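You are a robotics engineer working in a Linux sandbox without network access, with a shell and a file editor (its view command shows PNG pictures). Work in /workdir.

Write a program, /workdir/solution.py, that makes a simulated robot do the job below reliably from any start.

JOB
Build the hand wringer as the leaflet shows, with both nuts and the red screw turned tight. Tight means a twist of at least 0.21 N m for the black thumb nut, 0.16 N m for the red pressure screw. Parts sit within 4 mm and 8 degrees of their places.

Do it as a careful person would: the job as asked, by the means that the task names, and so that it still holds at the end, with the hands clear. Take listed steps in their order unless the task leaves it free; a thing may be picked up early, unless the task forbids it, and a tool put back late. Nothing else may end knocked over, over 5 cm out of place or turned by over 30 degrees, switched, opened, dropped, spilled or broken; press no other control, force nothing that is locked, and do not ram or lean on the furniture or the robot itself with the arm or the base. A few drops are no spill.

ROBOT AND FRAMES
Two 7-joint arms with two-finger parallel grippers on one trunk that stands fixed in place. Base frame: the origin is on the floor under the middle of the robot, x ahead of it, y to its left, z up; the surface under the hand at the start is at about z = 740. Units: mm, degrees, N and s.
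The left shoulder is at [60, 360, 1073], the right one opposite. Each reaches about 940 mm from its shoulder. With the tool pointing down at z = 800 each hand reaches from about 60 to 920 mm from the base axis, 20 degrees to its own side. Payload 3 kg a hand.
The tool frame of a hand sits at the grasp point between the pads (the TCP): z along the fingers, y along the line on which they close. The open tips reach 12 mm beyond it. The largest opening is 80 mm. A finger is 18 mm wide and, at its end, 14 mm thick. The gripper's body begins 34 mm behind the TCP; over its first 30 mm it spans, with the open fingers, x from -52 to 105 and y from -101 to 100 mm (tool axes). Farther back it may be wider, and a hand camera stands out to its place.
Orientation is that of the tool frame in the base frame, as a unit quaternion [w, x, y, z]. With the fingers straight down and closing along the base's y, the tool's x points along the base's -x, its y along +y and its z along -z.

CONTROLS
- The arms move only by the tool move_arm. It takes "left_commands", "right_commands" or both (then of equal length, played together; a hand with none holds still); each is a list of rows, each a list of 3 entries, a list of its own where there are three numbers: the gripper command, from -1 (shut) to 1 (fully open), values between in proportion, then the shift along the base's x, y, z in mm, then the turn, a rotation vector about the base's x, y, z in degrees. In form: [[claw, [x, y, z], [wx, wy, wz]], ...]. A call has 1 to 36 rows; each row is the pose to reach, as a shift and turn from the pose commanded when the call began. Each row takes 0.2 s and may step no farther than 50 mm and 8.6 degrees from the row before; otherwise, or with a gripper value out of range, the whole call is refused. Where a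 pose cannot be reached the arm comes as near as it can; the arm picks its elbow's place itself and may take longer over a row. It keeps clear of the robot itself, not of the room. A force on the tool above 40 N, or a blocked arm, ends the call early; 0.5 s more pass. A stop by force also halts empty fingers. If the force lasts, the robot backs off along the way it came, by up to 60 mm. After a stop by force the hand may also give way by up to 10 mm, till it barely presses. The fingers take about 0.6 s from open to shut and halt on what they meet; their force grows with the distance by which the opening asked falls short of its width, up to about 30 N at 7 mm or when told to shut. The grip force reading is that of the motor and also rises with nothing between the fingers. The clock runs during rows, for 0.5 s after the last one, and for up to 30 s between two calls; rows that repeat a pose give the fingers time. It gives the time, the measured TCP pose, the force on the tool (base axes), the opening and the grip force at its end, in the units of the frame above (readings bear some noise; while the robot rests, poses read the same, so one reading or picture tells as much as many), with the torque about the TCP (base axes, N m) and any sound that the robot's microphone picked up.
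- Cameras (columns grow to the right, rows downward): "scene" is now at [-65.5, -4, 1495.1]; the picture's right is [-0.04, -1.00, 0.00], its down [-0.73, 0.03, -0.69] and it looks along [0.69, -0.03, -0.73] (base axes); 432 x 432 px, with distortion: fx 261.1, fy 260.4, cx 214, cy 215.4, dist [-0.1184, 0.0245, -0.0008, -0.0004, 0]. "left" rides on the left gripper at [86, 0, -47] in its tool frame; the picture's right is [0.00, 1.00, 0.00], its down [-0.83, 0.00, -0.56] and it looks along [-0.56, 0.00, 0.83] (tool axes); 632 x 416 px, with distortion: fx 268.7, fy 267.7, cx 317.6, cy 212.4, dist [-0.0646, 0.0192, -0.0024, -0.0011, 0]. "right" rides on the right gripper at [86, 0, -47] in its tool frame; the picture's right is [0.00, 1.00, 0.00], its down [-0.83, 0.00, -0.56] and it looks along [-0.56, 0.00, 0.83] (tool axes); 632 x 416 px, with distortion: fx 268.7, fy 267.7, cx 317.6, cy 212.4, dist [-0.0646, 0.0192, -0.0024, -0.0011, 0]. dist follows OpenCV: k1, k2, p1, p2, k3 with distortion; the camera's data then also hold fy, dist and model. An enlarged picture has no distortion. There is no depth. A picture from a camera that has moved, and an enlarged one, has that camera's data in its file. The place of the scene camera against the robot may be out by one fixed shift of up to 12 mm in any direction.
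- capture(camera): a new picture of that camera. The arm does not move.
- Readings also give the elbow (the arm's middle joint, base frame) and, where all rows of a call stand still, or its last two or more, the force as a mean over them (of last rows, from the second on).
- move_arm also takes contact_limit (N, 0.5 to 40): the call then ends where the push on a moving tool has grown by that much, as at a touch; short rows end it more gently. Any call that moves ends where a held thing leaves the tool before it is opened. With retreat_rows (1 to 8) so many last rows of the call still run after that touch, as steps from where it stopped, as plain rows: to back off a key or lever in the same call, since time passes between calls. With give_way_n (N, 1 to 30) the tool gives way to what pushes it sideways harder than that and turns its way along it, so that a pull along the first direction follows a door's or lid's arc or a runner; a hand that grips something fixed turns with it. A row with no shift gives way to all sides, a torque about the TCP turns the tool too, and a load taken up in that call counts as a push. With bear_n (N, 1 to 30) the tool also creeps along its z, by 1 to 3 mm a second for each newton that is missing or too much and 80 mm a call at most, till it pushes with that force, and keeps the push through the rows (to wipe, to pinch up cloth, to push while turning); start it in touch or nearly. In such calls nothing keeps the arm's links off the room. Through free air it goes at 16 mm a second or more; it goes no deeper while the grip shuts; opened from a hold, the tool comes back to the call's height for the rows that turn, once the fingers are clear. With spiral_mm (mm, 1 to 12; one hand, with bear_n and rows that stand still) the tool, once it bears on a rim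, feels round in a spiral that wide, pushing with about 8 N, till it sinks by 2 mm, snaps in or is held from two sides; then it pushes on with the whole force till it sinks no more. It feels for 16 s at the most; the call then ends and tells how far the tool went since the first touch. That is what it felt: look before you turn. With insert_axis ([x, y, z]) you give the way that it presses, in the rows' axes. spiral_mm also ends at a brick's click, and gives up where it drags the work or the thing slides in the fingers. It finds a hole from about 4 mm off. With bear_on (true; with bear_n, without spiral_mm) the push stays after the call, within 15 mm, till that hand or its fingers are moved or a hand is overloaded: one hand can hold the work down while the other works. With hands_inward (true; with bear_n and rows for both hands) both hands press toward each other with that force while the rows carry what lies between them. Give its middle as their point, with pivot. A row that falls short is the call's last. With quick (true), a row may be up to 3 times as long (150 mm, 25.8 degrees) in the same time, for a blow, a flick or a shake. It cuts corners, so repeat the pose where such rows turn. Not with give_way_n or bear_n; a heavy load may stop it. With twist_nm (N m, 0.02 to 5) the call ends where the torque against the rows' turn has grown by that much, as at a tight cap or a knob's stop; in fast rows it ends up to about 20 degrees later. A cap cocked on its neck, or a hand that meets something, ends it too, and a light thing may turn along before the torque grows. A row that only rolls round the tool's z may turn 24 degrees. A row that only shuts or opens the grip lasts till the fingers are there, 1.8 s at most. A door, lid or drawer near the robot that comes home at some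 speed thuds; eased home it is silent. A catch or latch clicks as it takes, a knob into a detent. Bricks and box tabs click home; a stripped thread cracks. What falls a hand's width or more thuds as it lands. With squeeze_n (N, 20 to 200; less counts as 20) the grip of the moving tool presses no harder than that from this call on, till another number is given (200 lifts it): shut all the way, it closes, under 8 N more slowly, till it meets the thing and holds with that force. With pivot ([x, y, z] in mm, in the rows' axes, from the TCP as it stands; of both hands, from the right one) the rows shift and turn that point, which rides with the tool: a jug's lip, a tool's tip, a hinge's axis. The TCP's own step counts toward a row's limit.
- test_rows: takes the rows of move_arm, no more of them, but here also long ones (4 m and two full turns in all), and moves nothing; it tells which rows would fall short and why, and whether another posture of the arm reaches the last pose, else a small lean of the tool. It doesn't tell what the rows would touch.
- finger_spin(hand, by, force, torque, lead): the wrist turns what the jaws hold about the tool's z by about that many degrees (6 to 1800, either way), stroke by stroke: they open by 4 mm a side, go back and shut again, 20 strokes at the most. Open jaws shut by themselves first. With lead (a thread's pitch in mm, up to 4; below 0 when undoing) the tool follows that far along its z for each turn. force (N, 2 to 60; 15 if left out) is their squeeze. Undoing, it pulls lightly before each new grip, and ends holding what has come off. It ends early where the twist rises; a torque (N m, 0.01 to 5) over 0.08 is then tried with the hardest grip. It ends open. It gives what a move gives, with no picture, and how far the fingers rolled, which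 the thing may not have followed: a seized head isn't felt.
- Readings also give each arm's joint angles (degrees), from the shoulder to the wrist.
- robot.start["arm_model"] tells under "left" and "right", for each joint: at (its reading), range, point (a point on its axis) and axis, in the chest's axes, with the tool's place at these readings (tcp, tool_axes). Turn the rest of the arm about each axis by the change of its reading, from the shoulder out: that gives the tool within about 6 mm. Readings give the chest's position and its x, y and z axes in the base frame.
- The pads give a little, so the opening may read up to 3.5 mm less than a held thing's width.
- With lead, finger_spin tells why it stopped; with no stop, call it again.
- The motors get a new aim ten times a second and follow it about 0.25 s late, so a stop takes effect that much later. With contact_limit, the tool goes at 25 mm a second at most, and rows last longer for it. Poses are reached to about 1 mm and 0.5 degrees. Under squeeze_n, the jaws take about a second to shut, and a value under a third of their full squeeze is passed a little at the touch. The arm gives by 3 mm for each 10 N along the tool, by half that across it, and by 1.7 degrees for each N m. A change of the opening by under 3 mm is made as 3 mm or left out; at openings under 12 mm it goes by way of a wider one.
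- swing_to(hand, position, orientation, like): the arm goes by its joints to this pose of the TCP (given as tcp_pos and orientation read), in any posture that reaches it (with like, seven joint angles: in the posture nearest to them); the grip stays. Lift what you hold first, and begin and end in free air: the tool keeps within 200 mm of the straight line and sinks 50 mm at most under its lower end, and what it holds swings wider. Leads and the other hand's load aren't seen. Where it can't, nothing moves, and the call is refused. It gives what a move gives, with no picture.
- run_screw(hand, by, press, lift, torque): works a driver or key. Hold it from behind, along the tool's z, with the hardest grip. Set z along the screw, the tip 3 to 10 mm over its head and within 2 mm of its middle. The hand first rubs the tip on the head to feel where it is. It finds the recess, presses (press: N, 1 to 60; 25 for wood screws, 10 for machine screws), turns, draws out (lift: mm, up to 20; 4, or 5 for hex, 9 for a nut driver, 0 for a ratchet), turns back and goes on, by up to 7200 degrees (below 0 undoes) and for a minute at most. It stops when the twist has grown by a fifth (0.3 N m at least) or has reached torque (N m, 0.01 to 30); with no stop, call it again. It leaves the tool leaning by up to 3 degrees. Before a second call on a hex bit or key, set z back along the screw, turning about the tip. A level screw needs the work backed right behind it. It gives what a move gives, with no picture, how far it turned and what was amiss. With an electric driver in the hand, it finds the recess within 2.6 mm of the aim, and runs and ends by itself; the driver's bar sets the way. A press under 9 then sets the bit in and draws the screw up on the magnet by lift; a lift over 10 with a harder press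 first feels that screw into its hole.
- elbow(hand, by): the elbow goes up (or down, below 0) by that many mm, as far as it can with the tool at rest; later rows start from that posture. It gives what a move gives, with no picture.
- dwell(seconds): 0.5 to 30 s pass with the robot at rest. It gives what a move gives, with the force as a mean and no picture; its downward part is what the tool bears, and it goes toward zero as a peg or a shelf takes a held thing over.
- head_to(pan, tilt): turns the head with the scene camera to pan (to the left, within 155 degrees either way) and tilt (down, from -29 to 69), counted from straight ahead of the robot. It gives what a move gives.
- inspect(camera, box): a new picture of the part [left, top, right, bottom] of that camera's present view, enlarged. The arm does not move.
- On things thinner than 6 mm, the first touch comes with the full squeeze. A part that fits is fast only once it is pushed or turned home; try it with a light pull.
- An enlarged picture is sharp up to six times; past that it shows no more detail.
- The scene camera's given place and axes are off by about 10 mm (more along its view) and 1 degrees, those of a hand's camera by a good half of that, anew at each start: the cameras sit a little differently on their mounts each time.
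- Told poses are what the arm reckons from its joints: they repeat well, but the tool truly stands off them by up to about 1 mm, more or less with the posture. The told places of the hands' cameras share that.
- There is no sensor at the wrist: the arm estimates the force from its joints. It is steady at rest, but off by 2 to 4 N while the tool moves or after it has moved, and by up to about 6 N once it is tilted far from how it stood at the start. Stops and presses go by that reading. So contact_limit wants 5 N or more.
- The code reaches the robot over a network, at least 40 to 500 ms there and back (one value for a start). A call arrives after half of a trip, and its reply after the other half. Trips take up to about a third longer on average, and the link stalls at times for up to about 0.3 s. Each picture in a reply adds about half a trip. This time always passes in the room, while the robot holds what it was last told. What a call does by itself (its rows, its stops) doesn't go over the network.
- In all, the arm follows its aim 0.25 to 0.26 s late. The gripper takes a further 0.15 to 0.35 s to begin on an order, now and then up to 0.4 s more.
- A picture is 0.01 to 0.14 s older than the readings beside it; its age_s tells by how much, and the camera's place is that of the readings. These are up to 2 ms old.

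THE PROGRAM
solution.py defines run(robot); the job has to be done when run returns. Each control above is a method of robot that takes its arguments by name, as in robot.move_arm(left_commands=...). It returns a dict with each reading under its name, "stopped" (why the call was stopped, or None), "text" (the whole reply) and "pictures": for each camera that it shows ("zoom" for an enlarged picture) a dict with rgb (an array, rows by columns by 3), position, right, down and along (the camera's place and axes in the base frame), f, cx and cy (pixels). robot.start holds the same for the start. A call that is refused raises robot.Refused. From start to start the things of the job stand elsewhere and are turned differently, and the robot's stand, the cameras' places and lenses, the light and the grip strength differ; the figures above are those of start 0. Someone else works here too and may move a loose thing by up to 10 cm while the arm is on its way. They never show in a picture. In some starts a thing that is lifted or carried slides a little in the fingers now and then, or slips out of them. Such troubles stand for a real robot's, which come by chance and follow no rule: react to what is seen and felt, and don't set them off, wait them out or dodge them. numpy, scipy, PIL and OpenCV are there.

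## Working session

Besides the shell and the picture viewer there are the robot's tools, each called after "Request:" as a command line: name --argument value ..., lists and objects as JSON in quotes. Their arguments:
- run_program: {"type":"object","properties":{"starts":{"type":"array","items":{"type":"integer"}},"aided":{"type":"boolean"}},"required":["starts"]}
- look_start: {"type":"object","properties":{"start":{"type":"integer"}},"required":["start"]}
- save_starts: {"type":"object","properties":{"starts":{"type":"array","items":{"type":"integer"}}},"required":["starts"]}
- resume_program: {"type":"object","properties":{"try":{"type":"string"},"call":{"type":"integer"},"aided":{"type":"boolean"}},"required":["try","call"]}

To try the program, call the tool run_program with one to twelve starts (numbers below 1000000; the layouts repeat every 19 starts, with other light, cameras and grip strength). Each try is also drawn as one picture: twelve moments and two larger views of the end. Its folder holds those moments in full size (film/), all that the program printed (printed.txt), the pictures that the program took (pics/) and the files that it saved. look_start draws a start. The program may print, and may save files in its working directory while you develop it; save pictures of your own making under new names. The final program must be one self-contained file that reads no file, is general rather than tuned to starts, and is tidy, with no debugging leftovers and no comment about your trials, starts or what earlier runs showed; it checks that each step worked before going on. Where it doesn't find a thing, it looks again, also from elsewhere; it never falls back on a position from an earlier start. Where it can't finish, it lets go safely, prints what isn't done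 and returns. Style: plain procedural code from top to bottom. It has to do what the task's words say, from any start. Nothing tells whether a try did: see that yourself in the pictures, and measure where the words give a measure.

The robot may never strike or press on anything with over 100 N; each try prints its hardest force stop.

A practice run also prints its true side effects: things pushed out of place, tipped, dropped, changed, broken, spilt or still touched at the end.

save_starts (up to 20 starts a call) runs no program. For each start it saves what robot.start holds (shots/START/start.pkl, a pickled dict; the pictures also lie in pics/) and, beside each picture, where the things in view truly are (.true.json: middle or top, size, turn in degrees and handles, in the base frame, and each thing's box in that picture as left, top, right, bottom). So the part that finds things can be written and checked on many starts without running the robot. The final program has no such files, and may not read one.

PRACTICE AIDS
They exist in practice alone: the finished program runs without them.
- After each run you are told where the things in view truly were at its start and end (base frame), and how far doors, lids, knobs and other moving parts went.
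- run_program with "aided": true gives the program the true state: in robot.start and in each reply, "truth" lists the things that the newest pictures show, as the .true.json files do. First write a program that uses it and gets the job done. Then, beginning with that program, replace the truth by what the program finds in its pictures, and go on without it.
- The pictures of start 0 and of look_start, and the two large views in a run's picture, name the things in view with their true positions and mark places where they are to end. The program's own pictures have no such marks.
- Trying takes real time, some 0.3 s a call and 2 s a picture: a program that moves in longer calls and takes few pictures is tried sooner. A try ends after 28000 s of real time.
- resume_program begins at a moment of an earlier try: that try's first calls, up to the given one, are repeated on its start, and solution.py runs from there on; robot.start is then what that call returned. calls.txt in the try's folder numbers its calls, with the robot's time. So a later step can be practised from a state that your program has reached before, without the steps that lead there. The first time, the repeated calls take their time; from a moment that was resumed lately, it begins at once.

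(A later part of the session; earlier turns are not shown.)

Request:
run_program --starts '[500,501,502,503,504,505,506,507,508,509,510,511]'

```text
start 500: the program ran to its end; ended at 2155 s after 824 calls; force stops 0; side effects: none; picture: runs/049_start500/film.png
truly, at the start (base frame, mm): drip gutter middle [525.0, -435.0, 761.0], turned 0.0 degrees; crank roller middle [444.0, -22.0, 765.0], turned -90.0 degrees; plain roller middle [525.0, 226.0, 770.0], turned 0.0 degrees; bearing block middle [727.0, 428.0, 764.0], turned 92.0 degrees; red spring middle [700.0, 280.0, 761.0], turned -90.0 degrees; apron board middle [520.0, 315.0, 759.0], turned 0.0 degrees; bearing block middle [700.0, 340.0, 764.0], turned -90.0 degrees; red spring middle [700.0, 225.0, 761.0], turned -90.0 degrees; apron board middle [520.0, 397.0, 759.0], turned 0.0 degrees; black pressure beam middle [525.0, -260.0, 761.0], turned 0.0 degrees; green top bar middle [525.0, -342.0, 766.0], turned 0.0 degrees; black thumb nut middle [695.0, -259.0, 756.0], turned 88.0 degrees; black thumb nut middle [705.0, -370.0, 756.0], turned -14.0 degrees; red pressure screw middle [674.0, -492.0, 769.0], turned -106.0 degrees; wringer frame middle [615.0, 0.0, 860.0], turned -90.0 degrees; blue work board middle [550.0, -20.0, 747.0], turned -90.0 degrees
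truly, at the end (base frame, mm): drip gutter middle [615.0, 0.0, 772.0], turned 90.0 degrees; crank roller middle [615.0, -38.0, 805.0], turned -90.0 degrees; plain roller middle [616.0, 0.0, 869.0], turned 90.0 degrees; bearing block middle [614.0, -128.0, 889.0], turned 90.0 degrees; red spring middle [614.0, -128.0, 906.0], turned -72.0 degrees; apron board middle [552.0, 0.0, 838.0], turned -90.0 degrees; bearing block middle [615.0, 128.0, 889.0], turned 90.0 degrees; red spring middle [613.0, 128.0, 906.0], turned 27.0 degrees; apron board middle [676.0, 1.0, 838.0], turned -90.0 degrees; black pressure beam middle [615.0, 0.0, 925.0], turned 90.0 degrees; green top bar middle [615.0, 0.0, 956.0], turned 90.0 degrees; black thumb nut middle [638.0, 128.0, 968.0], turned -33.0 degrees; black thumb nut middle [592.0, -128.0, 968.0], turned 32.0 degrees; red pressure screw middle [615.0, 0.0, 964.0], turned -28.0 degrees; screw holder middle [695.0, -430.0, 769.0], turned -90.0 degrees
The wringer is built.

start 501: the program ran to its end; ended at 2384 s after 1112 calls; force stops 1, the hardest at 44 N; side effects: none; picture: runs/049_start501/film.png
truly, at the start (base frame, mm): drip gutter middle [475.0, -385.0, 761.0], turned 0.0 degrees; crank roller middle [394.0, 28.0, 765.0], turned -90.0 degrees; plain roller middle [475.0, 276.0, 770.0], turned 0.0 degrees; bearing block middle [650.0, 450.0, 764.0], turned -90.0 degrees; red spring middle [650.0, 330.0, 761.0], turned -90.0 degrees; apron board middle [470.0, 365.0, 759.0], turned 0.0 degrees; bearing block middle [650.0, 390.0, 764.0], turned -90.0 degrees; red spring middle [650.0, 275.0, 761.0], turned -90.0 degrees; apron board middle [470.0, 447.0, 759.0], turned 0.0 degrees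; black pressure beam middle [475.0, -210.0, 761.0], turned 0.0 degrees; green top bar middle [475.0, -292.0, 766.0], turned 0.0 degrees; black thumb nut middle [667.0, -216.0, 756.0], turned 8.0 degrees; black thumb nut middle [660.0, -162.0, 756.0], turned 169.0 degrees; red pressure screw middle [628.0, -409.0, 769.0], turned 87.0 degrees; wringer leaflet middle [802.0, -298.0, 873.0], turned -89.0 degrees; wringer frame middle [565.0, 50.0, 860.0], turned -90.0 degrees
truly, at the end (base frame, mm): drip gutter middle [565.0, 50.0, 772.0], turned 91.0 degrees; crank roller middle [565.0, 12.0, 805.0], turned -90.0 degrees; plain roller middle [564.0, 50.0, 869.0], turned 90.0 degrees; bearing block middle [564.0, -78.0, 890.0], turned -90.0 degrees; red spring middle [564.0, -77.0, 907.0], turned -85.0 degrees; apron board middle [503.0, 50.0, 838.0], turned -90.0 degrees; bearing block middle [564.0, 178.0, 890.0], turned 90.0 degrees; red spring middle [566.0, 178.0, 907.0], turned 73.0 degrees; apron board middle [627.0, 50.0, 838.0], turned -90.0 degrees; black pressure beam middle [564.0, 50.0, 925.0], turned 90.0 degrees; green top bar middle [566.0, 50.0, 956.0], turned 90.0 degrees; black thumb nut middle [542.0, -78.0, 968.0], turned -175.0 degrees; black thumb nut middle [588.0, 178.0, 968.0], turned -103.0 degrees; red pressure screw middle [566.0, 50.0, 964.0], turned 39.0 degrees; screw holder middle [645.0, -380.0, 769.0], turned -90.0 degrees
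The wringer is built.

start 502: the program ran to its end; ended at 2293 s after 1018 calls; force stops 1, the hardest at 40 N; side effects: none; picture: runs/049_start502/film.png
truly, at the start (base frame, mm): drip gutter middle [425.0, -335.0, 761.0], turned 0.0 degrees; crank roller middle [344.0, 78.0, 765.0], turned -90.0 degrees; plain roller middle [425.0, 326.0, 770.0], turned 0.0 degrees; bearing block middle [614.0, 530.0, 764.0], turned 88.0 degrees; red spring middle [600.0, 380.0, 761.0], turned -90.0 degrees; apron board middle [420.0, 415.0, 759.0], turned 0.0 degrees; bearing block middle [600.0, 440.0, 764.0], turned -90.0 degrees; red spring middle [600.0, 325.0, 761.0], turned -90.0 degrees; apron board middle [420.0, 497.0, 759.0], turned 0.0 degrees; black pressure beam middle [425.0, -160.0, 761.0], turned 0.0 degrees; green top bar middle [425.0, -242.0, 766.0], turned 0.0 degrees; black thumb nut middle [600.0, -180.0, 756.0], turned -90.0 degrees; black thumb nut middle [600.0, -240.0, 756.0], turned -90.0 degrees; red pressure screw middle [587.0, -388.0, 769.0], turned -65.0 degrees; wringer leaflet middle [783.0, -207.0, 873.0], turned -80.0 degrees; screw holder middle [595.0, -330.0, 769.0], turned -90.0 degrees
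truly, at the end (base frame, mm): drip gutter middle [515.0, 99.0, 772.0], turned 90.0 degrees; crank roller middle [516.0, 63.0, 805.0], turned -90.0 degrees; plain roller middle [514.0, 101.0, 869.0], turned 90.0 degrees; bearing block middle [516.0, 228.0, 890.0], turned -90.0 degrees; red spring middle [517.0, -28.0, 906.0], turned -119.0 degrees; apron board middle [453.0, 101.0, 838.0], turned -90.0 degrees; bearing block middle [516.0, -28.0, 890.0], turned -90.0 degrees; red spring middle [516.0, 228.0, 906.0], turned 35.0 degrees; apron board middle [577.0, 100.0, 838.0], turned -90.0 degrees; black pressure beam middle [516.0, 100.0, 925.0], turned 90.0 degrees; green top bar middle [516.0, 100.0, 956.0], turned 90.0 degrees; black thumb nut middle [538.0, 228.0, 968.0], turned 6.0 degrees; black thumb nut middle [493.0, -28.0, 968.0], turned 133.0 degrees; red pressure screw middle [516.0, 100.0, 964.0], turned -12.0 degrees; screw holder middle [595.0, -330.0, 769.0], turned -90.0 degrees
The wringer is built.

start 503: the program ran to its end; ended at 2366 s after 1271 calls; force stops 1, the hardest at 40 N; side effects: none; picture: runs/049_start503/film.png
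truly, at the start (base frame, mm): drip gutter middle [475.0, -385.0, 761.0], turned 0.0 degrees; crank roller middle [394.0, 28.0, 765.0], turned -90.0 degrees; plain roller middle [475.0, 276.0, 770.0], turned 0.0 degrees; bearing block middle [650.0, 450.0, 764.0], turned -90.0 degrees; red spring middle [623.0, 536.0, 750.0], turned -4.0 degrees; apron board middle [470.0, 365.0, 759.0], turned 0.0 degrees; bearing block middle [650.0, 390.0, 764.0], turned -90.0 degrees; red spring middle [650.0, 275.0, 761.0], turned -90.0 degrees; apron board middle [470.0, 447.0, 759.0], turned 0.0 degrees; black pressure beam middle [475.0, -210.0, 761.0], turned 0.0 degrees; green top bar middle [475.0, -292.0, 766.0], turned 0.0 degrees; black thumb nut middle [659.0, -156.0, 756.0], turned 89.0 degrees; black thumb nut middle [650.0, -290.0, 756.0], turned -90.0 degrees; red pressure screw middle [645.0, -380.0, 784.0], turned -90.0 degrees; screw holder middle [645.0, -380.0, 769.0], turned -90.0 degrees; wringer leaflet middle [854.0, -288.0, 873.0], turned -92.0 degrees
truly, at the end (base frame, mm): drip gutter middle [565.0, 50.0, 772.0], turned 91.0 degrees; crank roller middle [566.0, 13.0, 805.0], turned -90.0 degrees; plain roller middle [564.0, 50.0, 869.0], turned 90.0 degrees; bearing block middle [565.0, 178.0, 889.0], turned 90.0 degrees; red spring middle [566.0, 178.0, 906.0], turned -48.0 degrees; apron board middle [503.0, 50.0, 838.0], turned -90.0 degrees; bearing block middle [565.0, -78.0, 889.0], turned -90.0 degrees; red spring middle [565.0, -78.0, 906.0], turned -120.0 degrees; apron board middle [627.0, 51.0, 838.0], turned -90.0 degrees; black pressure beam middle [565.0, 51.0, 925.0], turned 90.0 degrees; green top bar middle [566.0, 50.0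, 956.0], turned 90.0 degrees; black thumb nut middle [543.0, -78.0, 968.0], turned -79.0 degrees; black thumb nut middle [588.0, 178.0, 968.0], turned 71.0 degrees; red pressure screw middle [566.0, 50.0, 964.0], turned -79.0 degrees; screw holder middle [645.0, -380.0, 769.0], turned -90.0 degrees
The wringer is built.

start 504: the program ran to its end; ended at 779 s after 305 calls; force stops 0; side effects: none; picture: runs/049_start504/film.png
truly, at the start (base frame, mm): drip gutter middle [475.0, -485.0, 761.0], turned 0.0 degrees; crank roller middle [394.0, -72.0, 765.0], turned -90.0 degrees; plain roller middle [475.0, 176.0, 770.0], turned 0.0 degrees; bearing block middle [653.0, 376.0, 764.0], turned -77.0 degrees; red spring middle [650.0, 230.0, 761.0], turned -90.0 degrees; apron board middle [470.0, 265.0, 759.0], turned 0.0 degrees; bearing block middle [650.0, 290.0, 764.0], turned -90.0 degrees; red spring middle [650.0, 175.0, 761.0], turned -90.0 degrees; apron board middle [470.0, 347.0, 759.0], turned 0.0 degrees; black pressure beam middle [422.0, -307.0, 761.0], turned 174.0 degrees; green top bar middle [475.0, -392.0, 766.0], turned 0.0 degrees; black thumb nut middle [657.0, -392.0, 756.0], turned -34.0 degrees; black thumb nut middle [655.0, -283.0, 756.0], turned 93.0 degrees; red pressure screw middle [645.0, -480.0, 784.0], turned -90.0 degrees; wringer leaflet middle [843.0, -354.0, 873.0], turned -94.0 degrees; screw holder middle [645.0, -480.0, 769.0], turned -90.0 degrees
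truly, at the end (base frame, mm): drip gutter middle [423.0, -463.0, 761.0], turned 0.0 degrees; crank roller middle [394.0, -72.0, 765.0], turned -90.0 degrees; plain roller middle [475.0, 176.0, 770.0], turned 0.0 degrees; bearing block middle [653.0, 376.0, 764.0], turned -77.0 degrees; red spring middle [650.0, 230.0, 761.0], turned -90.0 degrees; apron board middle [470.0, 265.0, 759.0], turned 0.0 degrees; bearing block middle [650.0, 290.0, 764.0], turned -90.0 degrees; red spring middle [650.0, 175.0, 761.0], turned -90.0 degrees; apron board middle [470.0, 347.0, 759.0], turned 0.0 degrees; black pressure beam middle [422.0, -307.0, 761.0], turned 174.0 degrees; green top bar middle [475.0, -392.0, 766.0], turned 0.0 degrees; black thumb nut middle [657.0, -392.0, 756.0], turned -34.0 degrees; black thumb nut middle [655.0, -283.0, 756.0], turned 93.0 degrees; red pressure screw middle [645.0, -480.0, 784.0], turned -90.0 degrees; screw holder middle [645.0, -480.0, 769.0], turned -90.0 degrees
Stopped: the drip gutter would not go into its place
Not done: drip gutter, crank roller, apron board, apron board, plain roller, bearing block, bearing block, red spring, red spring, pressure beam, top bar, thumb nut, thumb nut, pressure screw, turning the crank straight down

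start 505: the program ran to its end; ended at 1754 s after 829 calls; force stops 0; side effects: none; picture: runs/049_start505/film.png
truly, at the start (base frame, mm): drip gutter middle [475.0, -385.0, 761.0], turned 0.0 degrees; crank roller middle [394.0, 28.0, 765.0], turned -90.0 degrees; plain roller middle [475.0, 276.0, 770.0], turned 0.0 degrees; bearing block middle [679.0, 467.0, 764.0], turned -113.0 degrees; red spring middle [650.0, 330.0, 761.0], turned -90.0 degrees; apron board middle [470.0, 365.0, 759.0], turned 0.0 degrees; bearing block middle [650.0, 390.0, 764.0], turned -90.0 degrees; red spring middle [650.0, 275.0, 761.0], turned -90.0 degrees; apron board middle [470.0, 447.0, 759.0], turned 0.0 degrees; black pressure beam middle [475.0, -210.0, 761.0], turned 0.0 degrees; green top bar middle [475.0, -292.0, 766.0], turned 0.0 degrees; black thumb nut middle [653.0, -269.0, 756.0], turned -91.0 degrees; black thumb nut middle [649.0, -315.0, 756.0], turned 174.0 degrees; red pressure screw middle [621.0, -351.0, 769.0], turned 22.0 degrees; wringer frame middle [565.0, 50.0, 860.0], turned -90.0 degrees; blue work board middle [500.0, 30.0, 747.0], turned -90.0 degrees
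truly, at the end (base frame, mm): drip gutter middle [564.0, 50.0, 772.0], turned -90.0 degrees; crank roller middle [565.0, 12.0, 805.0], turned -90.0 degrees; plain roller middle [566.0, 50.0, 869.0], turned 90.0 degrees; bearing block middle [564.0, -78.0, 889.0], turned -90.0 degrees; red spring middle [563.0, -78.0, 906.0], turned -88.0 degrees; apron board middle [627.0, 49.0, 838.0], turned -90.0 degrees; bearing block middle [565.0, 178.0, 889.0], turned 90.0 degrees; red spring middle [565.0, 178.0, 906.0], turned 70.0 degrees; apron board middle [502.0, 50.0, 838.0], turned -90.0 degrees; black pressure beam middle [565.0, 49.0, 925.0], turned -90.0 degrees; green top bar middle [565.0, 49.0, 956.0], turned -90.0 degrees; black thumb nut middle [542.0, -78.0, 968.0], turned -34.0 degrees; black thumb nut middle [588.0, 178.0, 968.0], turned -145.0 degrees; red pressure screw middle [565.0, 49.0, 964.0], turned -23.0 degrees; screw holder middle [645.0, -380.0, 769.0], turned -90.0 degrees
The wringer is built.

start 506: the program ran to its end; ended at 2214 s after 920 calls; force stops 0; side effects: none; picture: runs/049_start506/film.png
truly, at the start (base frame, mm): drip gutter middle [425.0, -485.0, 761.0], turned 0.0 degrees; crank roller middle [344.0, -72.0, 765.0], turned -90.0 degrees; plain roller middle [425.0, 176.0, 770.0], turned 0.0 degrees; bearing block middle [600.0, 350.0, 764.0], turned -90.0 degrees; red spring middle [600.0, 230.0, 761.0], turned -90.0 degrees; apron board middle [420.0, 265.0, 759.0], turned 0.0 degrees; bearing block middle [600.0, 290.0, 764.0], turned -90.0 degrees; red spring middle [600.0, 175.0, 761.0], turned -90.0 degrees; apron board middle [420.0, 347.0, 759.0], turned 0.0 degrees; black pressure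 beam middle [425.0, -310.0, 761.0], turned 0.0 degrees; green top bar middle [425.0, -392.0, 766.0], turned 0.0 degrees; black thumb nut middle [603.0, -275.0, 756.0], turned -9.0 degrees; black thumb nut middle [607.0, -418.0, 756.0], turned 175.0 degrees; red pressure screw middle [595.0, -480.0, 784.0], turned -90.0 degrees; wringer frame middle [515.0, -50.0, 860.0], turned -90.0 degrees; screw holder middle [595.0, -480.0, 769.0], turned -90.0 degrees
truly, at the end (base frame, mm): drip gutter middle [515.0, -50.0, 772.0], turned 90.0 degrees; crank roller middle [515.0, -88.0, 805.0], turned -90.0 degrees; plain roller middle [516.0, -49.0, 869.0], turned 90.0 degrees; bearing block middle [515.0, -178.0, 889.0], turned -90.0 degrees; red spring middle [513.0, -178.0, 906.0], turned -74.0 degrees; apron board middle [576.0, -51.0, 838.0], turned -90.0 degrees; bearing block middle [515.0, 77.0, 889.0], turned -90.0 degrees; red spring middle [514.0, 77.0, 907.0], turned -129.0 degrees; apron board middle [452.0, -50.0, 838.0], turned -90.0 degrees; black pressure beam middle [515.0, -50.0, 925.0], turned 90.0 degrees; green top bar middle [515.0, -50.0, 956.0], turned 90.0 degrees; black thumb nut middle [492.0, -178.0, 968.0], turned -147.0 degrees; black thumb nut middle [537.0, 78.0, 968.0], turned -104.0 degrees; red pressure screw middle [515.0, -50.0, 964.0], turned 1.0 degrees; screw holder middle [595.0, -480.0, 769.0], turned -90.0 degrees
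The wringer is built.

start 507: the program ran to its end; ended at 1671 s after 830 calls; force stops 0; side effects: none; picture: runs/049_start507/film.png
truly, at the start (base frame, mm): drip gutter middle [425.0, -485.0, 761.0], turned 0.0 degrees; crank roller middle [344.0, -72.0, 765.0], turned -90.0 degrees; plain roller middle [425.0, 176.0, 770.0], turned 0.0 degrees; bearing block middle [600.0, 350.0, 764.0], turned -90.0 degrees; red spring middle [600.0, 230.0, 761.0], turned -90.0 degrees; apron board middle [420.0, 265.0, 759.0], turned 0.0 degrees; bearing block middle [600.0, 290.0, 764.0], turned -90.0 degrees; red spring middle [600.0, 175.0, 761.0], turned -90.0 degrees; apron board middle [420.0, 347.0, 759.0], turned 0.0 degrees; black pressure beam middle [425.0, -310.0, 761.0], turned 0.0 degrees; green top bar middle [425.0, -392.0, 766.0], turned 0.0 degrees; black thumb nut middle [607.0, -261.0, 756.0], turned -63.0 degrees; black thumb nut middle [600.0, -390.0, 756.0], turned -90.0 degrees; red pressure screw middle [595.0, -480.0, 784.0], turned -90.0 degrees; wringer frame middle [515.0, -50.0, 860.0], turned -90.0 degrees; screw holder middle [595.0, -480.0, 769.0], turned -90.0 degrees
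truly, at the end (base frame, mm): drip gutter middle [514.0, -49.0, 772.0], turned 91.0 degrees; crank roller middle [515.0, -88.0, 805.0], turned -90.0 degrees; plain roller middle [516.0, -49.0, 869.0], turned 90.0 degrees; bearing block middle [514.0, 78.0, 889.0], turned 90.0 degrees; red spring middle [513.0, -178.0, 906.0], turned -71.0 degrees; apron board middle [452.0, -50.0, 838.0], turned -90.0 degrees; bearing block middle [514.0, -177.0, 889.0], turned -90.0 degrees; red spring middle [515.0, 79.0, 906.0], turned 108.0 degrees; apron board middle [577.0, -50.0, 838.0], turned -90.0 degrees; black pressure beam middle [515.0, -49.0, 925.0], turned 90.0 degrees; green top bar middle [516.0, -50.0, 956.0], turned 90.0 degrees; black thumb nut middle [538.0, 78.0, 968.0], turned 164.0 degrees; black thumb nut middle [492.0, -178.0, 968.0], turned -40.0 degrees; red pressure screw middle [516.0, -50.0, 964.0], turned 0.0 degrees; screw holder middle [595.0, -480.0, 769.0], turned -90.0 degrees
The wringer is built.

start 508: the program ran to its end; ended at 2150 s after 872 calls; force stops 0; side effects: none; picture: runs/049_start508/film.png
truly, at the start (base frame, mm): drip gutter middle [525.0, -435.0, 761.0], turned 0.0 degrees; crank roller middle [444.0, -22.0, 765.0], turned -90.0 degrees; plain roller middle [525.0, 226.0, 770.0], turned 0.0 degrees; bearing block middle [751.0, 443.0, 758.0], turned 169.0 degrees; red spring middle [690.0, 419.0, 761.0], turned 163.0 degrees; apron board middle [520.0, 315.0, 759.0], turned 0.0 degrees; bearing block middle [700.0, 340.0, 764.0], turned -90.0 degrees; red spring middle [700.0, 225.0, 761.0], turned -90.0 degrees; apron board middle [520.0, 397.0, 759.0], turned 0.0 degrees; black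 pressure beam middle [480.0, -254.0, 761.0], turned -178.0 degrees; green top bar middle [525.0, -342.0, 766.0], turned 0.0 degrees; black thumb nut middle [700.0, -280.0, 756.0], turned -90.0 degrees; black thumb nut middle [700.0, -340.0, 756.0], turned -90.0 degrees; red pressure screw middle [670.0, -539.0, 753.0], turned -8.0 degrees; wringer frame middle [615.0, 0.0, 860.0], turned -90.0 degrees; blue work board middle [550.0, -20.0, 747.0], turned -90.0 degrees
truly, at the end (base frame, mm): drip gutter middle [615.0, 0.0, 772.0], turned 90.0 degrees; crank roller middle [615.0, -37.0, 805.0], turned -90.0 degrees; plain roller middle [614.0, 0.0, 869.0], turned 90.0 degrees; bearing block middle [616.0, 128.0, 890.0], turned 90.0 degrees; red spring middle [617.0, 128.0, 907.0], turned -22.0 degrees; apron board middle [553.0, 1.0, 838.0], turned -90.0 degrees; bearing block middle [616.0, -128.0, 890.0], turned -90.0 degrees; red spring middle [615.0, -128.0, 907.0], turned -107.0 degrees; apron board middle [676.0, 0.0, 838.0], turned -90.0 degrees; black pressure beam middle [615.0, -1.0, 925.0], turned -90.0 degrees; green top bar middle [615.0, 0.0, 956.0], turned 90.0 degrees; black thumb nut middle [592.0, -128.0, 968.0], turned 72.0 degrees; black thumb nut middle [637.0, 128.0, 968.0], turned 75.0 degrees; red pressure screw middle [615.0, 0.0, 964.0], turned 147.0 degrees; screw holder middle [695.0, -430.0, 769.0], turned -90.0 degrees
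The wringer is built.

start 509: the program ran to its end; ended at 1922 s after 826 calls; force stops 0; side effects: none; picture: runs/049_start509/film.png
truly, at the start (base frame, mm): drip gutter middle [425.0, -435.0, 761.0], turned 0.0 degrees; crank roller middle [344.0, -22.0, 765.0], turned -90.0 degrees; plain roller middle [425.0, 226.0, 770.0], turned 0.0 degrees; bearing block middle [600.0, 400.0, 764.0], turned -90.0 degrees; red spring middle [600.0, 280.0, 761.0], turned -90.0 degrees; apron board middle [420.0, 315.0, 759.0], turned 0.0 degrees; bearing block middle [600.0, 340.0, 764.0], turned -90.0 degrees; red spring middle [600.0, 225.0, 761.0], turned -90.0 degrees; apron board middle [420.0, 397.0, 759.0], turned 0.0 degrees; black pressure beam middle [403.0, -270.0, 761.0], turned 180.0 degrees; green top bar middle [425.0, -342.0, 766.0], turned 0.0 degrees; black thumb nut middle [543.0, -208.0, 756.0], turned 130.0 degrees; black thumb nut middle [600.0, -340.0, 756.0], turned -90.0 degrees; red pressure screw middle [581.0, -482.0, 775.0], turned 4.0 degrees; wringer frame middle [515.0, 0.0, 860.0], turned -90.0 degrees; wringer leaflet middle [798.0, -261.0, 873.0], turned -89.0 degrees
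truly, at the end (base frame, mm): drip gutter middle [516.0, 0.0, 772.0], turned 90.0 degrees; crank roller middle [516.0, -39.0, 805.0], turned -90.0 degrees; plain roller middle [514.0, 0.0, 869.0], turned 90.0 degrees; bearing block middle [516.0, 127.0, 890.0], turned 90.0 degrees; red spring middle [517.0, 128.0, 906.0], turned 100.0 degrees; apron board middle [452.0, 0.0, 838.0], turned -90.0 degrees; bearing block middle [516.0, -128.0, 890.0], turned -90.0 degrees; red spring middle [516.0, -128.0, 907.0], turned 37.0 degrees; apron board middle [577.0, -1.0, 838.0], turned -90.0 degrees; black pressure beam middle [515.0, 0.0, 925.0], turned -90.0 degrees; green top bar middle [515.0, -1.0, 956.0], turned 90.0 degrees; black thumb nut middle [492.0, -128.0, 968.0], turned -58.0 degrees; black thumb nut middle [537.0, 128.0, 968.0], turned -56.0 degrees; red pressure screw middle [515.0, -1.0, 964.0], turned 17.0 degrees; screw holder middle [595.0, -430.0, 769.0], turned -90.0 degrees
The wringer is built.

start 510: the program ran to its end; ended at 1652 s after 787 calls; force stops 0; side effects: none; picture: runs/049_start510/film.png
truly, at the start (base frame, mm): drip gutter middle [425.0, -435.0, 761.0], turned 0.0 degrees; crank roller middle [344.0, -22.0, 765.0], turned -90.0 degrees; plain roller middle [425.0, 226.0, 770.0], turned 0.0 degrees; bearing block middle [600.0, 400.0, 764.0], turned -90.0 degrees; red spring middle [600.0, 280.0, 761.0], turned -90.0 degrees; apron board middle [420.0, 315.0, 759.0], turned 0.0 degrees; bearing block middle [600.0, 340.0, 764.0], turned -90.0 degrees; red spring middle [600.0, 225.0, 761.0], turned -90.0 degrees; apron board middle [420.0, 397.0, 759.0], turned 0.0 degrees; black pressure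 beam middle [425.0, -260.0, 761.0], turned 0.0 degrees; green top bar middle [425.0, -342.0, 766.0], turned 0.0 degrees; black thumb nut middle [599.0, -291.0, 756.0], turned -105.0 degrees; black thumb nut middle [600.0, -340.0, 756.0], turned -90.0 degrees; red pressure screw middle [582.0, -461.0, 769.0], turned 83.0 degrees; screw holder middle [595.0, -430.0, 769.0], turned -90.0 degrees; wringer frame middle [515.0, 0.0, 860.0], turned -90.0 degrees
truly, at the end (base frame, mm): drip gutter middle [515.0, 0.0, 772.0], turned 90.0 degrees; crank roller middle [515.0, -38.0, 805.0], turned -90.0 degrees; plain roller middle [515.0, 1.0, 869.0], turned 90.0 degrees; bearing block middle [514.0, 128.0, 890.0], turned 90.0 degrees; red spring middle [516.0, 128.0, 907.0], turned 101.0 degrees; apron board middle [577.0, 0.0, 838.0], turned -90.0 degrees; bearing block middle [514.0, -128.0, 890.0], turned -90.0 degrees; red spring middle [515.0, -128.0, 907.0], turned 36.0 degrees; apron board middle [452.0, 0.0, 838.0], turned -90.0 degrees; black pressure beam middle [514.0, 1.0, 925.0], turned 90.0 degrees; green top bar middle [516.0, 0.0, 956.0], turned 90.0 degrees; black thumb nut middle [537.0, 128.0, 968.0], turned -83.0 degrees; black thumb nut middle [493.0, -128.0, 968.0], turned -57.0 degrees; red pressure screw middle [516.0, 0.0, 964.0], turned 54.0 degrees; screw holder middle [595.0, -430.0, 769.0], turned -90.0 degrees
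The wringer is built.

start 511: the program ran to its end; ended at 1756 s after 792 calls; force stops 0; side effects: none; picture: runs/049_start511/film.png
truly, at the start (base frame, mm): drip gutter middle [575.0, -385.0, 761.0], turned 0.0 degrees; crank roller middle [494.0, 28.0, 765.0], turned -90.0 degrees; plain roller middle [575.0, 276.0, 770.0], turned 0.0 degrees; bearing block middle [750.0, 450.0, 764.0], turned -90.0 degrees; red spring middle [750.0, 330.0, 761.0], turned -90.0 degrees; apron board middle [570.0, 365.0, 759.0], turned 0.0 degrees; bearing block middle [750.0, 390.0, 764.0], turned -90.0 degrees; red spring middle [750.0, 275.0, 761.0], turned -90.0 degrees; apron board middle [570.0, 447.0, 759.0], turned 0.0 degrees; black pressure beam middle [575.0, -210.0, 761.0], turned 0.0 degrees; green top bar middle [575.0, -292.0, 766.0], turned 0.0 degrees; black thumb nut middle [764.0, -187.0, 756.0], turned -96.0 degrees; black thumb nut middle [751.0, -242.0, 756.0], turned -55.0 degrees; red pressure screw middle [745.0, -380.0, 784.0], turned -90.0 degrees; wringer frame middle [665.0, 50.0, 860.0], turned -90.0 degrees; blue work board middle [600.0, 30.0, 747.0], turned -90.0 degrees
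truly, at the end (base frame, mm): drip gutter middle [665.0, 50.0, 772.0], turned 90.0 degrees; crank roller middle [665.0, 12.0, 805.0], turned -90.0 degrees; plain roller middle [666.0, 50.0, 869.0], turned 90.0 degrees; bearing block middle [664.0, 178.0, 889.0], turned 90.0 degrees; red spring middle [663.0, -78.0, 906.0], turned -85.0 degrees; apron board middle [602.0, 50.0, 838.0], turned -90.0 degrees; bearing block middle [665.0, -78.0, 889.0], turned -90.0 degrees; red spring middle [664.0, 178.0, 906.0], turned 85.0 degrees; apron board middle [726.0, 50.0, 838.0], turned -90.0 degrees; black pressure beam middle [665.0, 50.0, 925.0], turned 90.0 degrees; green top bar middle [665.0, 50.0, 956.0], turned 90.0 degrees; black thumb nut middle [687.0, 178.0, 968.0], turned -39.0 degrees; black thumb nut middle [642.0, -78.0, 968.0], turned -104.0 degrees; red pressure screw middle [665.0, 50.0, 964.0], turned -15.0 degrees
The wringer is built.
```

View /workdir/runs/049_start504/film.png

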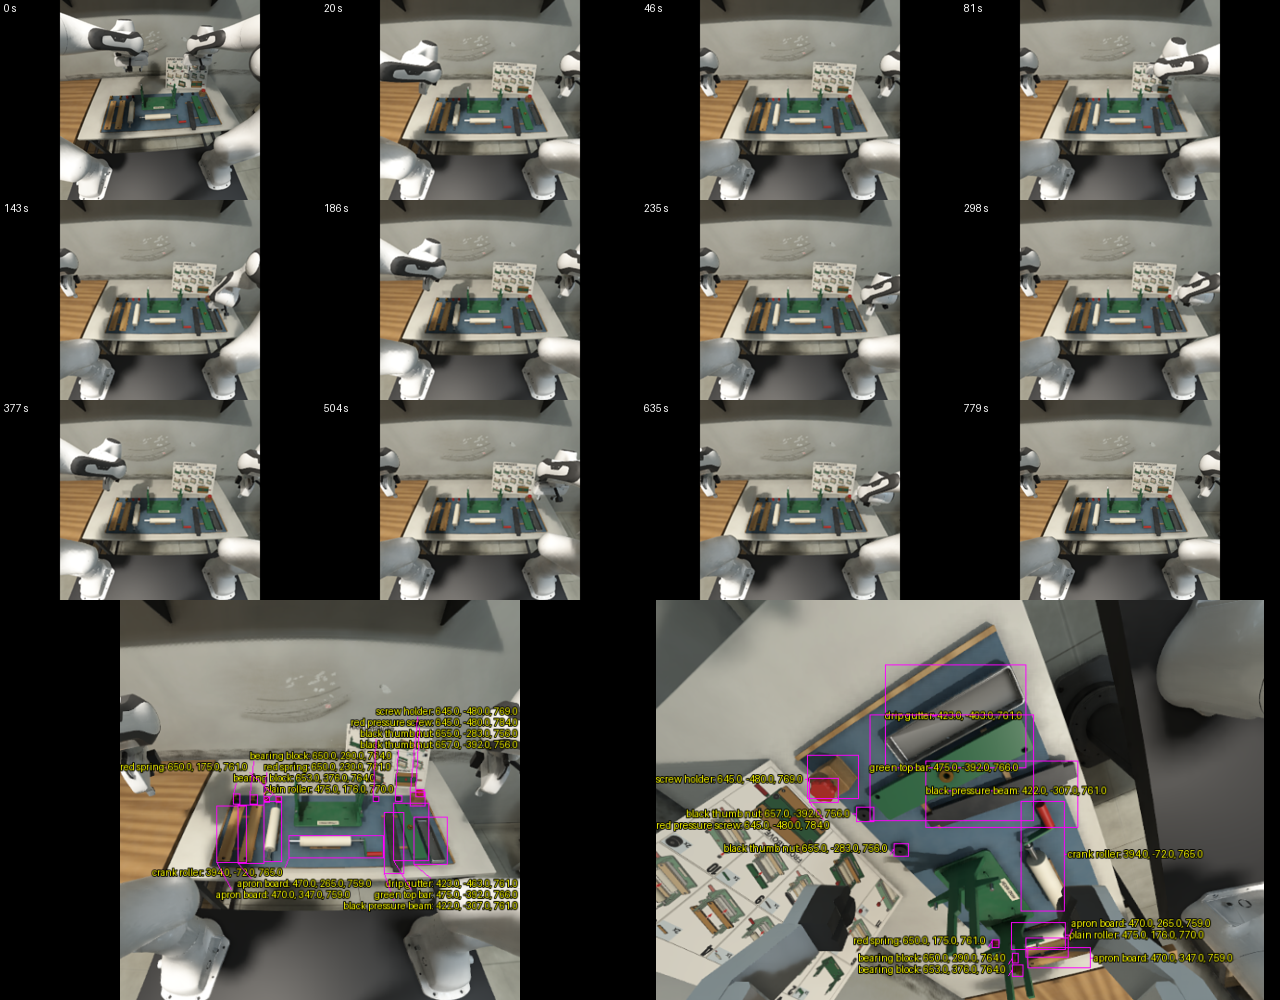

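```bash
cd /workdir; cp solution.py dev/solution_049.py; rm -rf dev/src_049; cp -r src dev/src_049; ls runs/049_start504; cat runs/049_start504/printed.txt | head; awk '{print $4}' runs/049_start504/calls.txt | uniq -c | awk '{printf "%s:%s ", $2,$1}'; echo; tail -60 runs/049_start504/calls.txt | cut -c1-200; grep -n -i "stop\|force" runs/049_start50[123]/calls.txt | head
```

```text
calls.txt
film
film.png
pics
printed.txt
solution.py
Stopped: the drip gutter would not go into its place
Not done: drip gutter, crank roller, apron board, apron board, plain roller, bearing block, bearing block, red spring, red spring, pressure beam, top bar, thumb nut, thumb nut, pressure screw, turning the crank straight down
move_arm:2 head_to:1 capture:1 inspect:1 move_arm:1 elbow:1 inspect:1 move_arm:1 inspect:1 move_arm:1 elbow:1 inspect:1 move_arm:1 inspect:1 move_arm:1 inspect:1 move_arm:1 inspect:1 move_arm:1 elbow:1 move_arm:1 inspect:1 move_arm:1 inspect:1 move_arm:1 elbow:1 inspect:1 move_arm:1 inspect:1 move_arm:1 inspect:1 move_arm:1 elbow:1 inspect:1 move_arm:1 inspect:1 move_arm:1 inspect:1 move_arm:1 elbow:1 move_arm:1 elbow:1 inspect:3 move_arm:1 inspect:1 move_arm:1 inspect:1 move_arm:2 elbow:1 inspect:2 move_arm:1 elbow:1 inspect:1 move_arm:1 elbow:1 inspect:1 move_arm:1 elbow:1 move_arm:1 inspect:1 move_arm:2 elbow:1 move_arm:1 elbow:1 inspect:1 move_arm:1 inspect:1 move_arm:1 inspect:1 move_arm:2 elbow:1 inspect:1 move_arm:1 inspect:1 move_arm:1 inspect:1 move_arm:1 inspect:1 move_arm:1 inspect:2 move_arm:1 inspect:1 move_arm:1 inspect:1 move_arm:2 elbow:1 inspect:1 move_arm:1 elbow:1 inspect:1 move_arm:1 inspect:1 move_arm:2 elbow:1 inspect:1 move_arm:1 inspect:1 move_arm:1 elbow:1 inspect:1 move_arm:1 elbow:1 inspect:1 move_arm:1 inspect:2 move_arm:1 elbow:1 inspect:1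 move_arm:1 inspect:2 move_arm:1 inspect:1 move_arm:1 elbow:1 inspect:2 move_arm:1 elbow:1 inspect:1 move_arm:1 inspect:2 move_arm:1 inspect:1 move_arm:1 elbow:1 inspect:1 move_arm:1 elbow:1 move_arm:1 elbow:1 inspect:1 move_arm:1 inspect:1 move_arm:1 inspect:1 move_arm:1 elbow:1 move_arm:1 elbow:1 inspect:1 move_arm:1 inspect:1 move_arm:1 inspect:1 move_arm:1 inspect:1 move_arm:1 inspect:1 move_arm:1 inspect:2 move_arm:1 inspect:1 move_arm:1 inspect:2 move_arm:1 inspect:1 move_arm:1 inspect:2 move_arm:1 inspect:1 move_arm:1 inspect:2 move_arm:1 inspect:1 move_arm:1 inspect:1 move_arm:1 elbow:1 move_arm:1 elbow:1 inspect:1 move_arm:1 inspect:1 move_arm:1 inspect:1 move_arm:2 elbow:1 inspect:1 move_arm:1 inspect:1 move_arm:1 inspect:1 move_arm:1 inspect:1 move_arm:1 inspect:1 move_arm:1 inspect:2 move_arm:1 inspect:1 move_arm:1 inspect:2 move_arm:1 inspect:1 move_arm:1 inspect:2 move_arm:1 inspect:1 move_arm:1 inspect:2 move_arm:1 inspect:1 move_arm:1 inspect:1 move_arm:1 elbow:1 move_arm:1 elbow:1 inspect:1 move_arm:1 elbow:1 inspect:1 move_arm:1 inspect:1 move_arm:2 inspect:1 move_arm:1 inspect:1 move_arm:1 elbow:1 inspect:1 move_arm:1 elbow:1 inspect:1 move_arm:1 inspect:2 move_arm:1 elbow:1 inspect:1 move_arm:1 inspect:2 move_arm:1 inspect:1 move_arm:1 elbow:1 inspect:2 move_arm:1 elbow:1 inspect:1 move_arm:1 inspect:2 move_arm:1 inspect:1 move_arm:1 elbow:1 inspect:1 move_arm:1 elbow:1 move_arm:1 elbow:1 inspect:1 move_arm:1 inspect:1 move_arm:1 inspect:1 move_arm:2 inspect:1 move_arm:1 inspect:1 move_arm:1 elbow:1 inspect:1 move_arm:1 elbow:1 inspect:1 move_arm:1 inspect:1 move_arm:1 inspect:2 move_arm:1 inspect:1 move_arm:1 inspect:1 move_arm:2 elbow:1 
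246 636.5 s elbow
247 636.9 s inspect
248 641.7 s move_arm
249 642.2 s inspect
250 643.6 s inspect
251 647.0 s move_arm
252 648.3 s elbow
253 648.8 s inspect
254 654.1 s move_arm
255 654.6 s inspect
256 658.2 s inspect
257 660.5 s move_arm
258 660.9 s inspect
259 666.3 s move_arm
260 667.6 s elbow
261 668.2 s inspect
262 671.9 s inspect
263 674.2 s move_arm
264 675.4 s elbow
265 675.9 s inspect
266 681.2 s move_arm
267 681.7 s inspect
268 685.8 s inspect
269 688.0 s move_arm
270 688.5 s inspect
271 694.0 s move_arm
272 695.2 s elbow
273 695.7 s inspect
274 701.2 s move_arm
275 702.5 s elbow
276 705.8 s move_arm
277 707.4 s elbow
278 707.8 s inspect
279 712.4 s move_arm
280 712.9 s inspect
281 717.2 s move_arm
282 717.6 s inspect
283 722.5 s move_arm
284 725.9 s move_arm
285 726.3 s inspect
286 730.9 s move_arm
287 731.4 s inspect
288 735.7 s move_arm
289 737.0 s elbow
290 737.4 s inspect
291 747.1 s move_arm
292 748.3 s elbow
293 748.7 s inspect
294 753.5 s move_arm
295 754.0 s inspect
296 759.9 s move_arm
297 760.3 s inspect
298 761.2 s inspect
299 763.5 s move_arm
300 764.0 s inspect
301 769.4 s move_arm
302 769.9 s inspect
303 774.5 s move_arm
304 777.6 s move_arm
305 778.9 s elbow
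```

```bash
cd /workdir; cat src/h_locate.py; cat dev/last.py
```

```text
# ---------------------------------------------------------------- finding a part again

def best_view(job, part, pictures):
    """The arm and the tool pose that show a part best, from another side than the pictures do."""
    land, bodies, points, target = terrain(job), [part] + known(job, part), probes(part)[::3], middle(part)
    near = 170 + norm(part.shape.high - part.shape.low) / 3
    best = np.inf, None, None
    for arm in [picture.arm for picture in pictures[:1]] or job.arms:
        tools = np.array([viewpoint(arm, target, distance, heading * arm.side, slant) for distance, heading, slant
                          in product((near, near + 70), range(-180, 61, 20), (10, 28, 45, 60))])
        costs = stance_cost(land, arm, shift(z=-25) @ tools, 80)
        for tool, cost in zip(tools[np.isfinite(costs)], costs[np.isfinite(costs)]):
            eye = apply(tool, arm.camera.place[:3, 3])
            hidden = (cast(eye, unit(points - eye), bodies + hand_bodies(tool, 80)).owner != 0).mean()
            effort = norm(tool[:3, 3] - arm.tool[:3, 3]) / 500 + norm(turn_vector(tool @ inverse(arm.tool))) / 250
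            repeat = sum(max(0, 60 - angle(target - eye, picture.pose[:3, 2])) for picture in pictures)
            cost = cost / 2 + 8 * hidden + norm(target - eye) / 70 + effort + repeat / 8
            if cost < best[0]:
                best = cost, arm, tool
    return best[1:]


def wringer(job):
    return [job.frame] + [part for part in job.parts if part.seat is not None]


def follow_frame(job):
    """Checks whether a push has shifted the frame, and if so finds it again with all that is in it."""
    trial, sliding = Record(shape=job.frame.shape, pose=job.frame.pose), (8, 8, 0.01, 0.01, 0.01, 3)
    picture = photograph(job, job.scene, corners(job.frame), 40)
    fit([picture], [trial], known(job, job.frame), [freedom([trial], sliding)], (12, 8, 5, 3, 2))
    if np.abs(corners(trial) - corners(job.frame)).max() > 3.3:
        pictures = survey_frame(job, job.arms[0])
        fit(pictures, wringer(job), known(job), [freedom(wringer(job), sliding, job.frame.pose)], (20, 12, 8, 5, 3, 2))


def rescore(pictures, part, others, score, pose):
    """Scores a pose again, allowing that the pictures disagree with each other by a fraction of a mm."""
    pictures, trial = [Record(**vars(picture)) for picture in pictures], Record(shape=part.shape, pose=pose)
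    fit(pictures, [trial], others, [freedom([picture], (0.4, 0.02)) for picture in pictures], (3, 2, 1.5))
    return max(score, rating(pictures, part, others, trial)), pose


def recognise(job, part, pictures):
    """The best score and pose for a part in close pictures of where it should be."""
    others = known(job, part)
    score, pose = refine(pictures, part, others, part.pose, NEAR)
    if score < 0.65 + 0.1 * part.small:
        floor = max(corners(part)[:, 2].min(), job.board.pose[2, 3])
        higher = [refine(pictures, part, others, shift(z=z) @ part.pose, NEAR) for z in np.arange(8, part.drop + 9, 8)]
        pose = best_of([(score + 0.1, pose), search(pictures, part, others, middle(part), 30, floor), *higher])[1]
    score, pose = rescore(pictures, part, others, *refine(pictures, part, others, pose, NEAR[2:]))
    if part.small:
        level = refine(pictures, part, others, settled(part, pose), NEAR[1:], level=True)
        level_score, level_pose = rescore(pictures, part, others, *level)
        if level_score > score - 0.12:
            return max(score, level_score), level_pose
    return score, pose


def add_view(job, body, pictures):
    """Adds to the pictures of a body one from a new side. At the wringer, the picture is lined up with that."""
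    arm, tool = best_view(job, body, pictures)
    if arm is not None and travel(job, arm, tool):
        picture = photograph(job, arm.camera, corners(body), 25)
        picture.arm = arm
        if np.all(np.abs(apply(inverse(job.frame.pose), middle(body))) < job.frame.shape.high + 30):
            fit([picture], wringer(job), known(job), [freedom([picture], (0.7, 0.02))], (4, 2.5, 1.5))
        pictures.append(picture)


def look_closely(job, part):
    """Looks from two sides, if need be from three, at where a part should be; tells whether it is there."""
    pictures = []
    for _ in range(3):
        add_view(job, part, pictures)
        if len(pictures) > 1:
            score, pose = recognise(job, part, pictures)
            if score > SURE + 0.1 * (len(pictures) < 3):
                part.pose = pose
                part.overturned = not part.small and part.axis is None and (
                    pose[2, 2] < -0.5 or pose[2, 2] > 0.5 and part.hollow and looks_smooth(pictures, part))
                return True
    return False


def find_crank(job, roller):
    """Looks from two sides or more which way the crank of the seated roller points; tells whether it was seen."""
    seat, others, pictures = job.frame.pose @ roller.seat, known(job, roller), []
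    crank = Record(shape=shape(roller.shape.solids[-2:]), spread=(0.5, 2, 0.3, 0.2, 8, 0.2), small=False)
    sweep = Record(shape=shape([box((-55, 55), (-215, -150), (-64, 0), ROOM)]), pose=seat)
    for _ in range(4):
        add_view(job, sweep, pictures)
        if len(pictures) > 1:
            score, pose = best_of(refine(pictures, crank, others, seat @ turn(a * Y), NEAR) for a in range(-99, 100, 9))
            if score > SURE:
                roller.pose = pose
                return True
    return False


def confirm(job, part, pose):
    """Tells whether a part is seen at a pose; if it is not, its place counts as unknown."""
    part.pose = pose
    if pose is not None and not look_closely(job, part):
        part.pose = None
    return part.pose is not None


def look_on_board(job, part):
    """Goes over the board again, checking all loose things; tells whether the part turned up."""
    pictures = job.overview = [picture for arm in job.arms for picture in survey_board(job, arm)]
    for loose in job.parts:
        if loose.seat is None and loose.pose is not None:
            score, pose = refine(pictures, loose, known(job, loose), loose.pose, NEAR)
            loose.pose = pose if score > SURE else None
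    take_stock(job, pictures)
    return confirm(job, part, part.pose)


def look_on_frame(job, part):
    """Searches the wringer level by level, and for a long part all that it might lean on as well; tells whether
    the part turned up."""
    pictures, centre = [picture for arm in job.arms for picture in survey_frame(job, arm)], job.frame.pose[:3, 3]
    floors = centre[2] + np.array([11, 94, 135, 175, 205])
    results = [search(pictures, part, known(job), centre, 160, floor) for floor in floors]
    if not part.small:
        results.append(search_aslant(job.overview + pictures, part, known(job)))
    score, pose = best_of(results)
    return score > SURE and confirm(job, part, pose)


def look_on_table(job, part):
    """Searches the table patch by patch, from the part's first place outwards; tells whether it turned up."""
    form = shape([box((-120, 120), (-120, 120), (0, 15), ROOM)])
    patches = [Record(shape=form, pose=job.frame.pose @ shift(x, y))
               for x, y in product((-150, 80, 300), range(-500, 501, 250))]
    start = np.mean([job.frame.pose] + part.homes[:1], axis=0)
    for patch in sorted(patches, key=lambda patch: norm(middle(patch) - start[:3, 3])):
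        pictures = []
        for _ in range(2):
            add_view(job, patch, pictures)
        if pictures:
            score, pose = search(pictures, part, known(job), middle(patch), 140, patch.pose[2, 3])
            if score > SURE - 0.1 and confirm(job, part, pose):
                return True
    return False


def look_afresh(job, part):
    """Searches the board anew, in case the part or what seems to be in its way has been mistaken."""
    pose, part.pose = part.pose, None
    if not look_on_board(job, part):
        part.pose = pose


def locate(job, part):
    """Finds a part: where it was left, or else by ever wider searches."""
    follow_frame(job)
    if confirm(job, part, part.pose):
        return
    for _ in range(2):
        if look_on_board(job, part) or look_on_frame(job, part) or look_on_table(job, part):
            return
    raise Unfinished(f'the {part.name} is nowhere to be seen')


# last.py run n [skip]: montage of the last n pictures
import sys,glob,json,cv2,numpy as np
fs=sorted(glob.glob('/workdir/runs/%s/pics/*.png'%sys.argv[1]),key=lambda f:int(f.split('/')[-1].split('_')[0]))
n=int(sys.argv[2]); k=int(sys.argv[3]) if len(sys.argv)>3 else 0
fs=fs[len(fs)-n-k:len(fs)-k]
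ims=[]
for f in fs:
    im=cv2.resize(cv2.imread(f),(260,171)); c=json.load(open(f[:-4]+'.json'))
    cv2.putText(im,f.split('/')[-1].split('_')[0]+' '+str(np.round(c['position']).astype(int).tolist()),(2,12),0,0.4,(0,255,255),1); ims.append(im)
while len(ims)%6: ims.append(ims[0]*0)
cv2.imwrite('/tmp/a.png',np.vstack([np.hstack(ims[i:i+6]) for i in range(0,len(ims),6)]))
```

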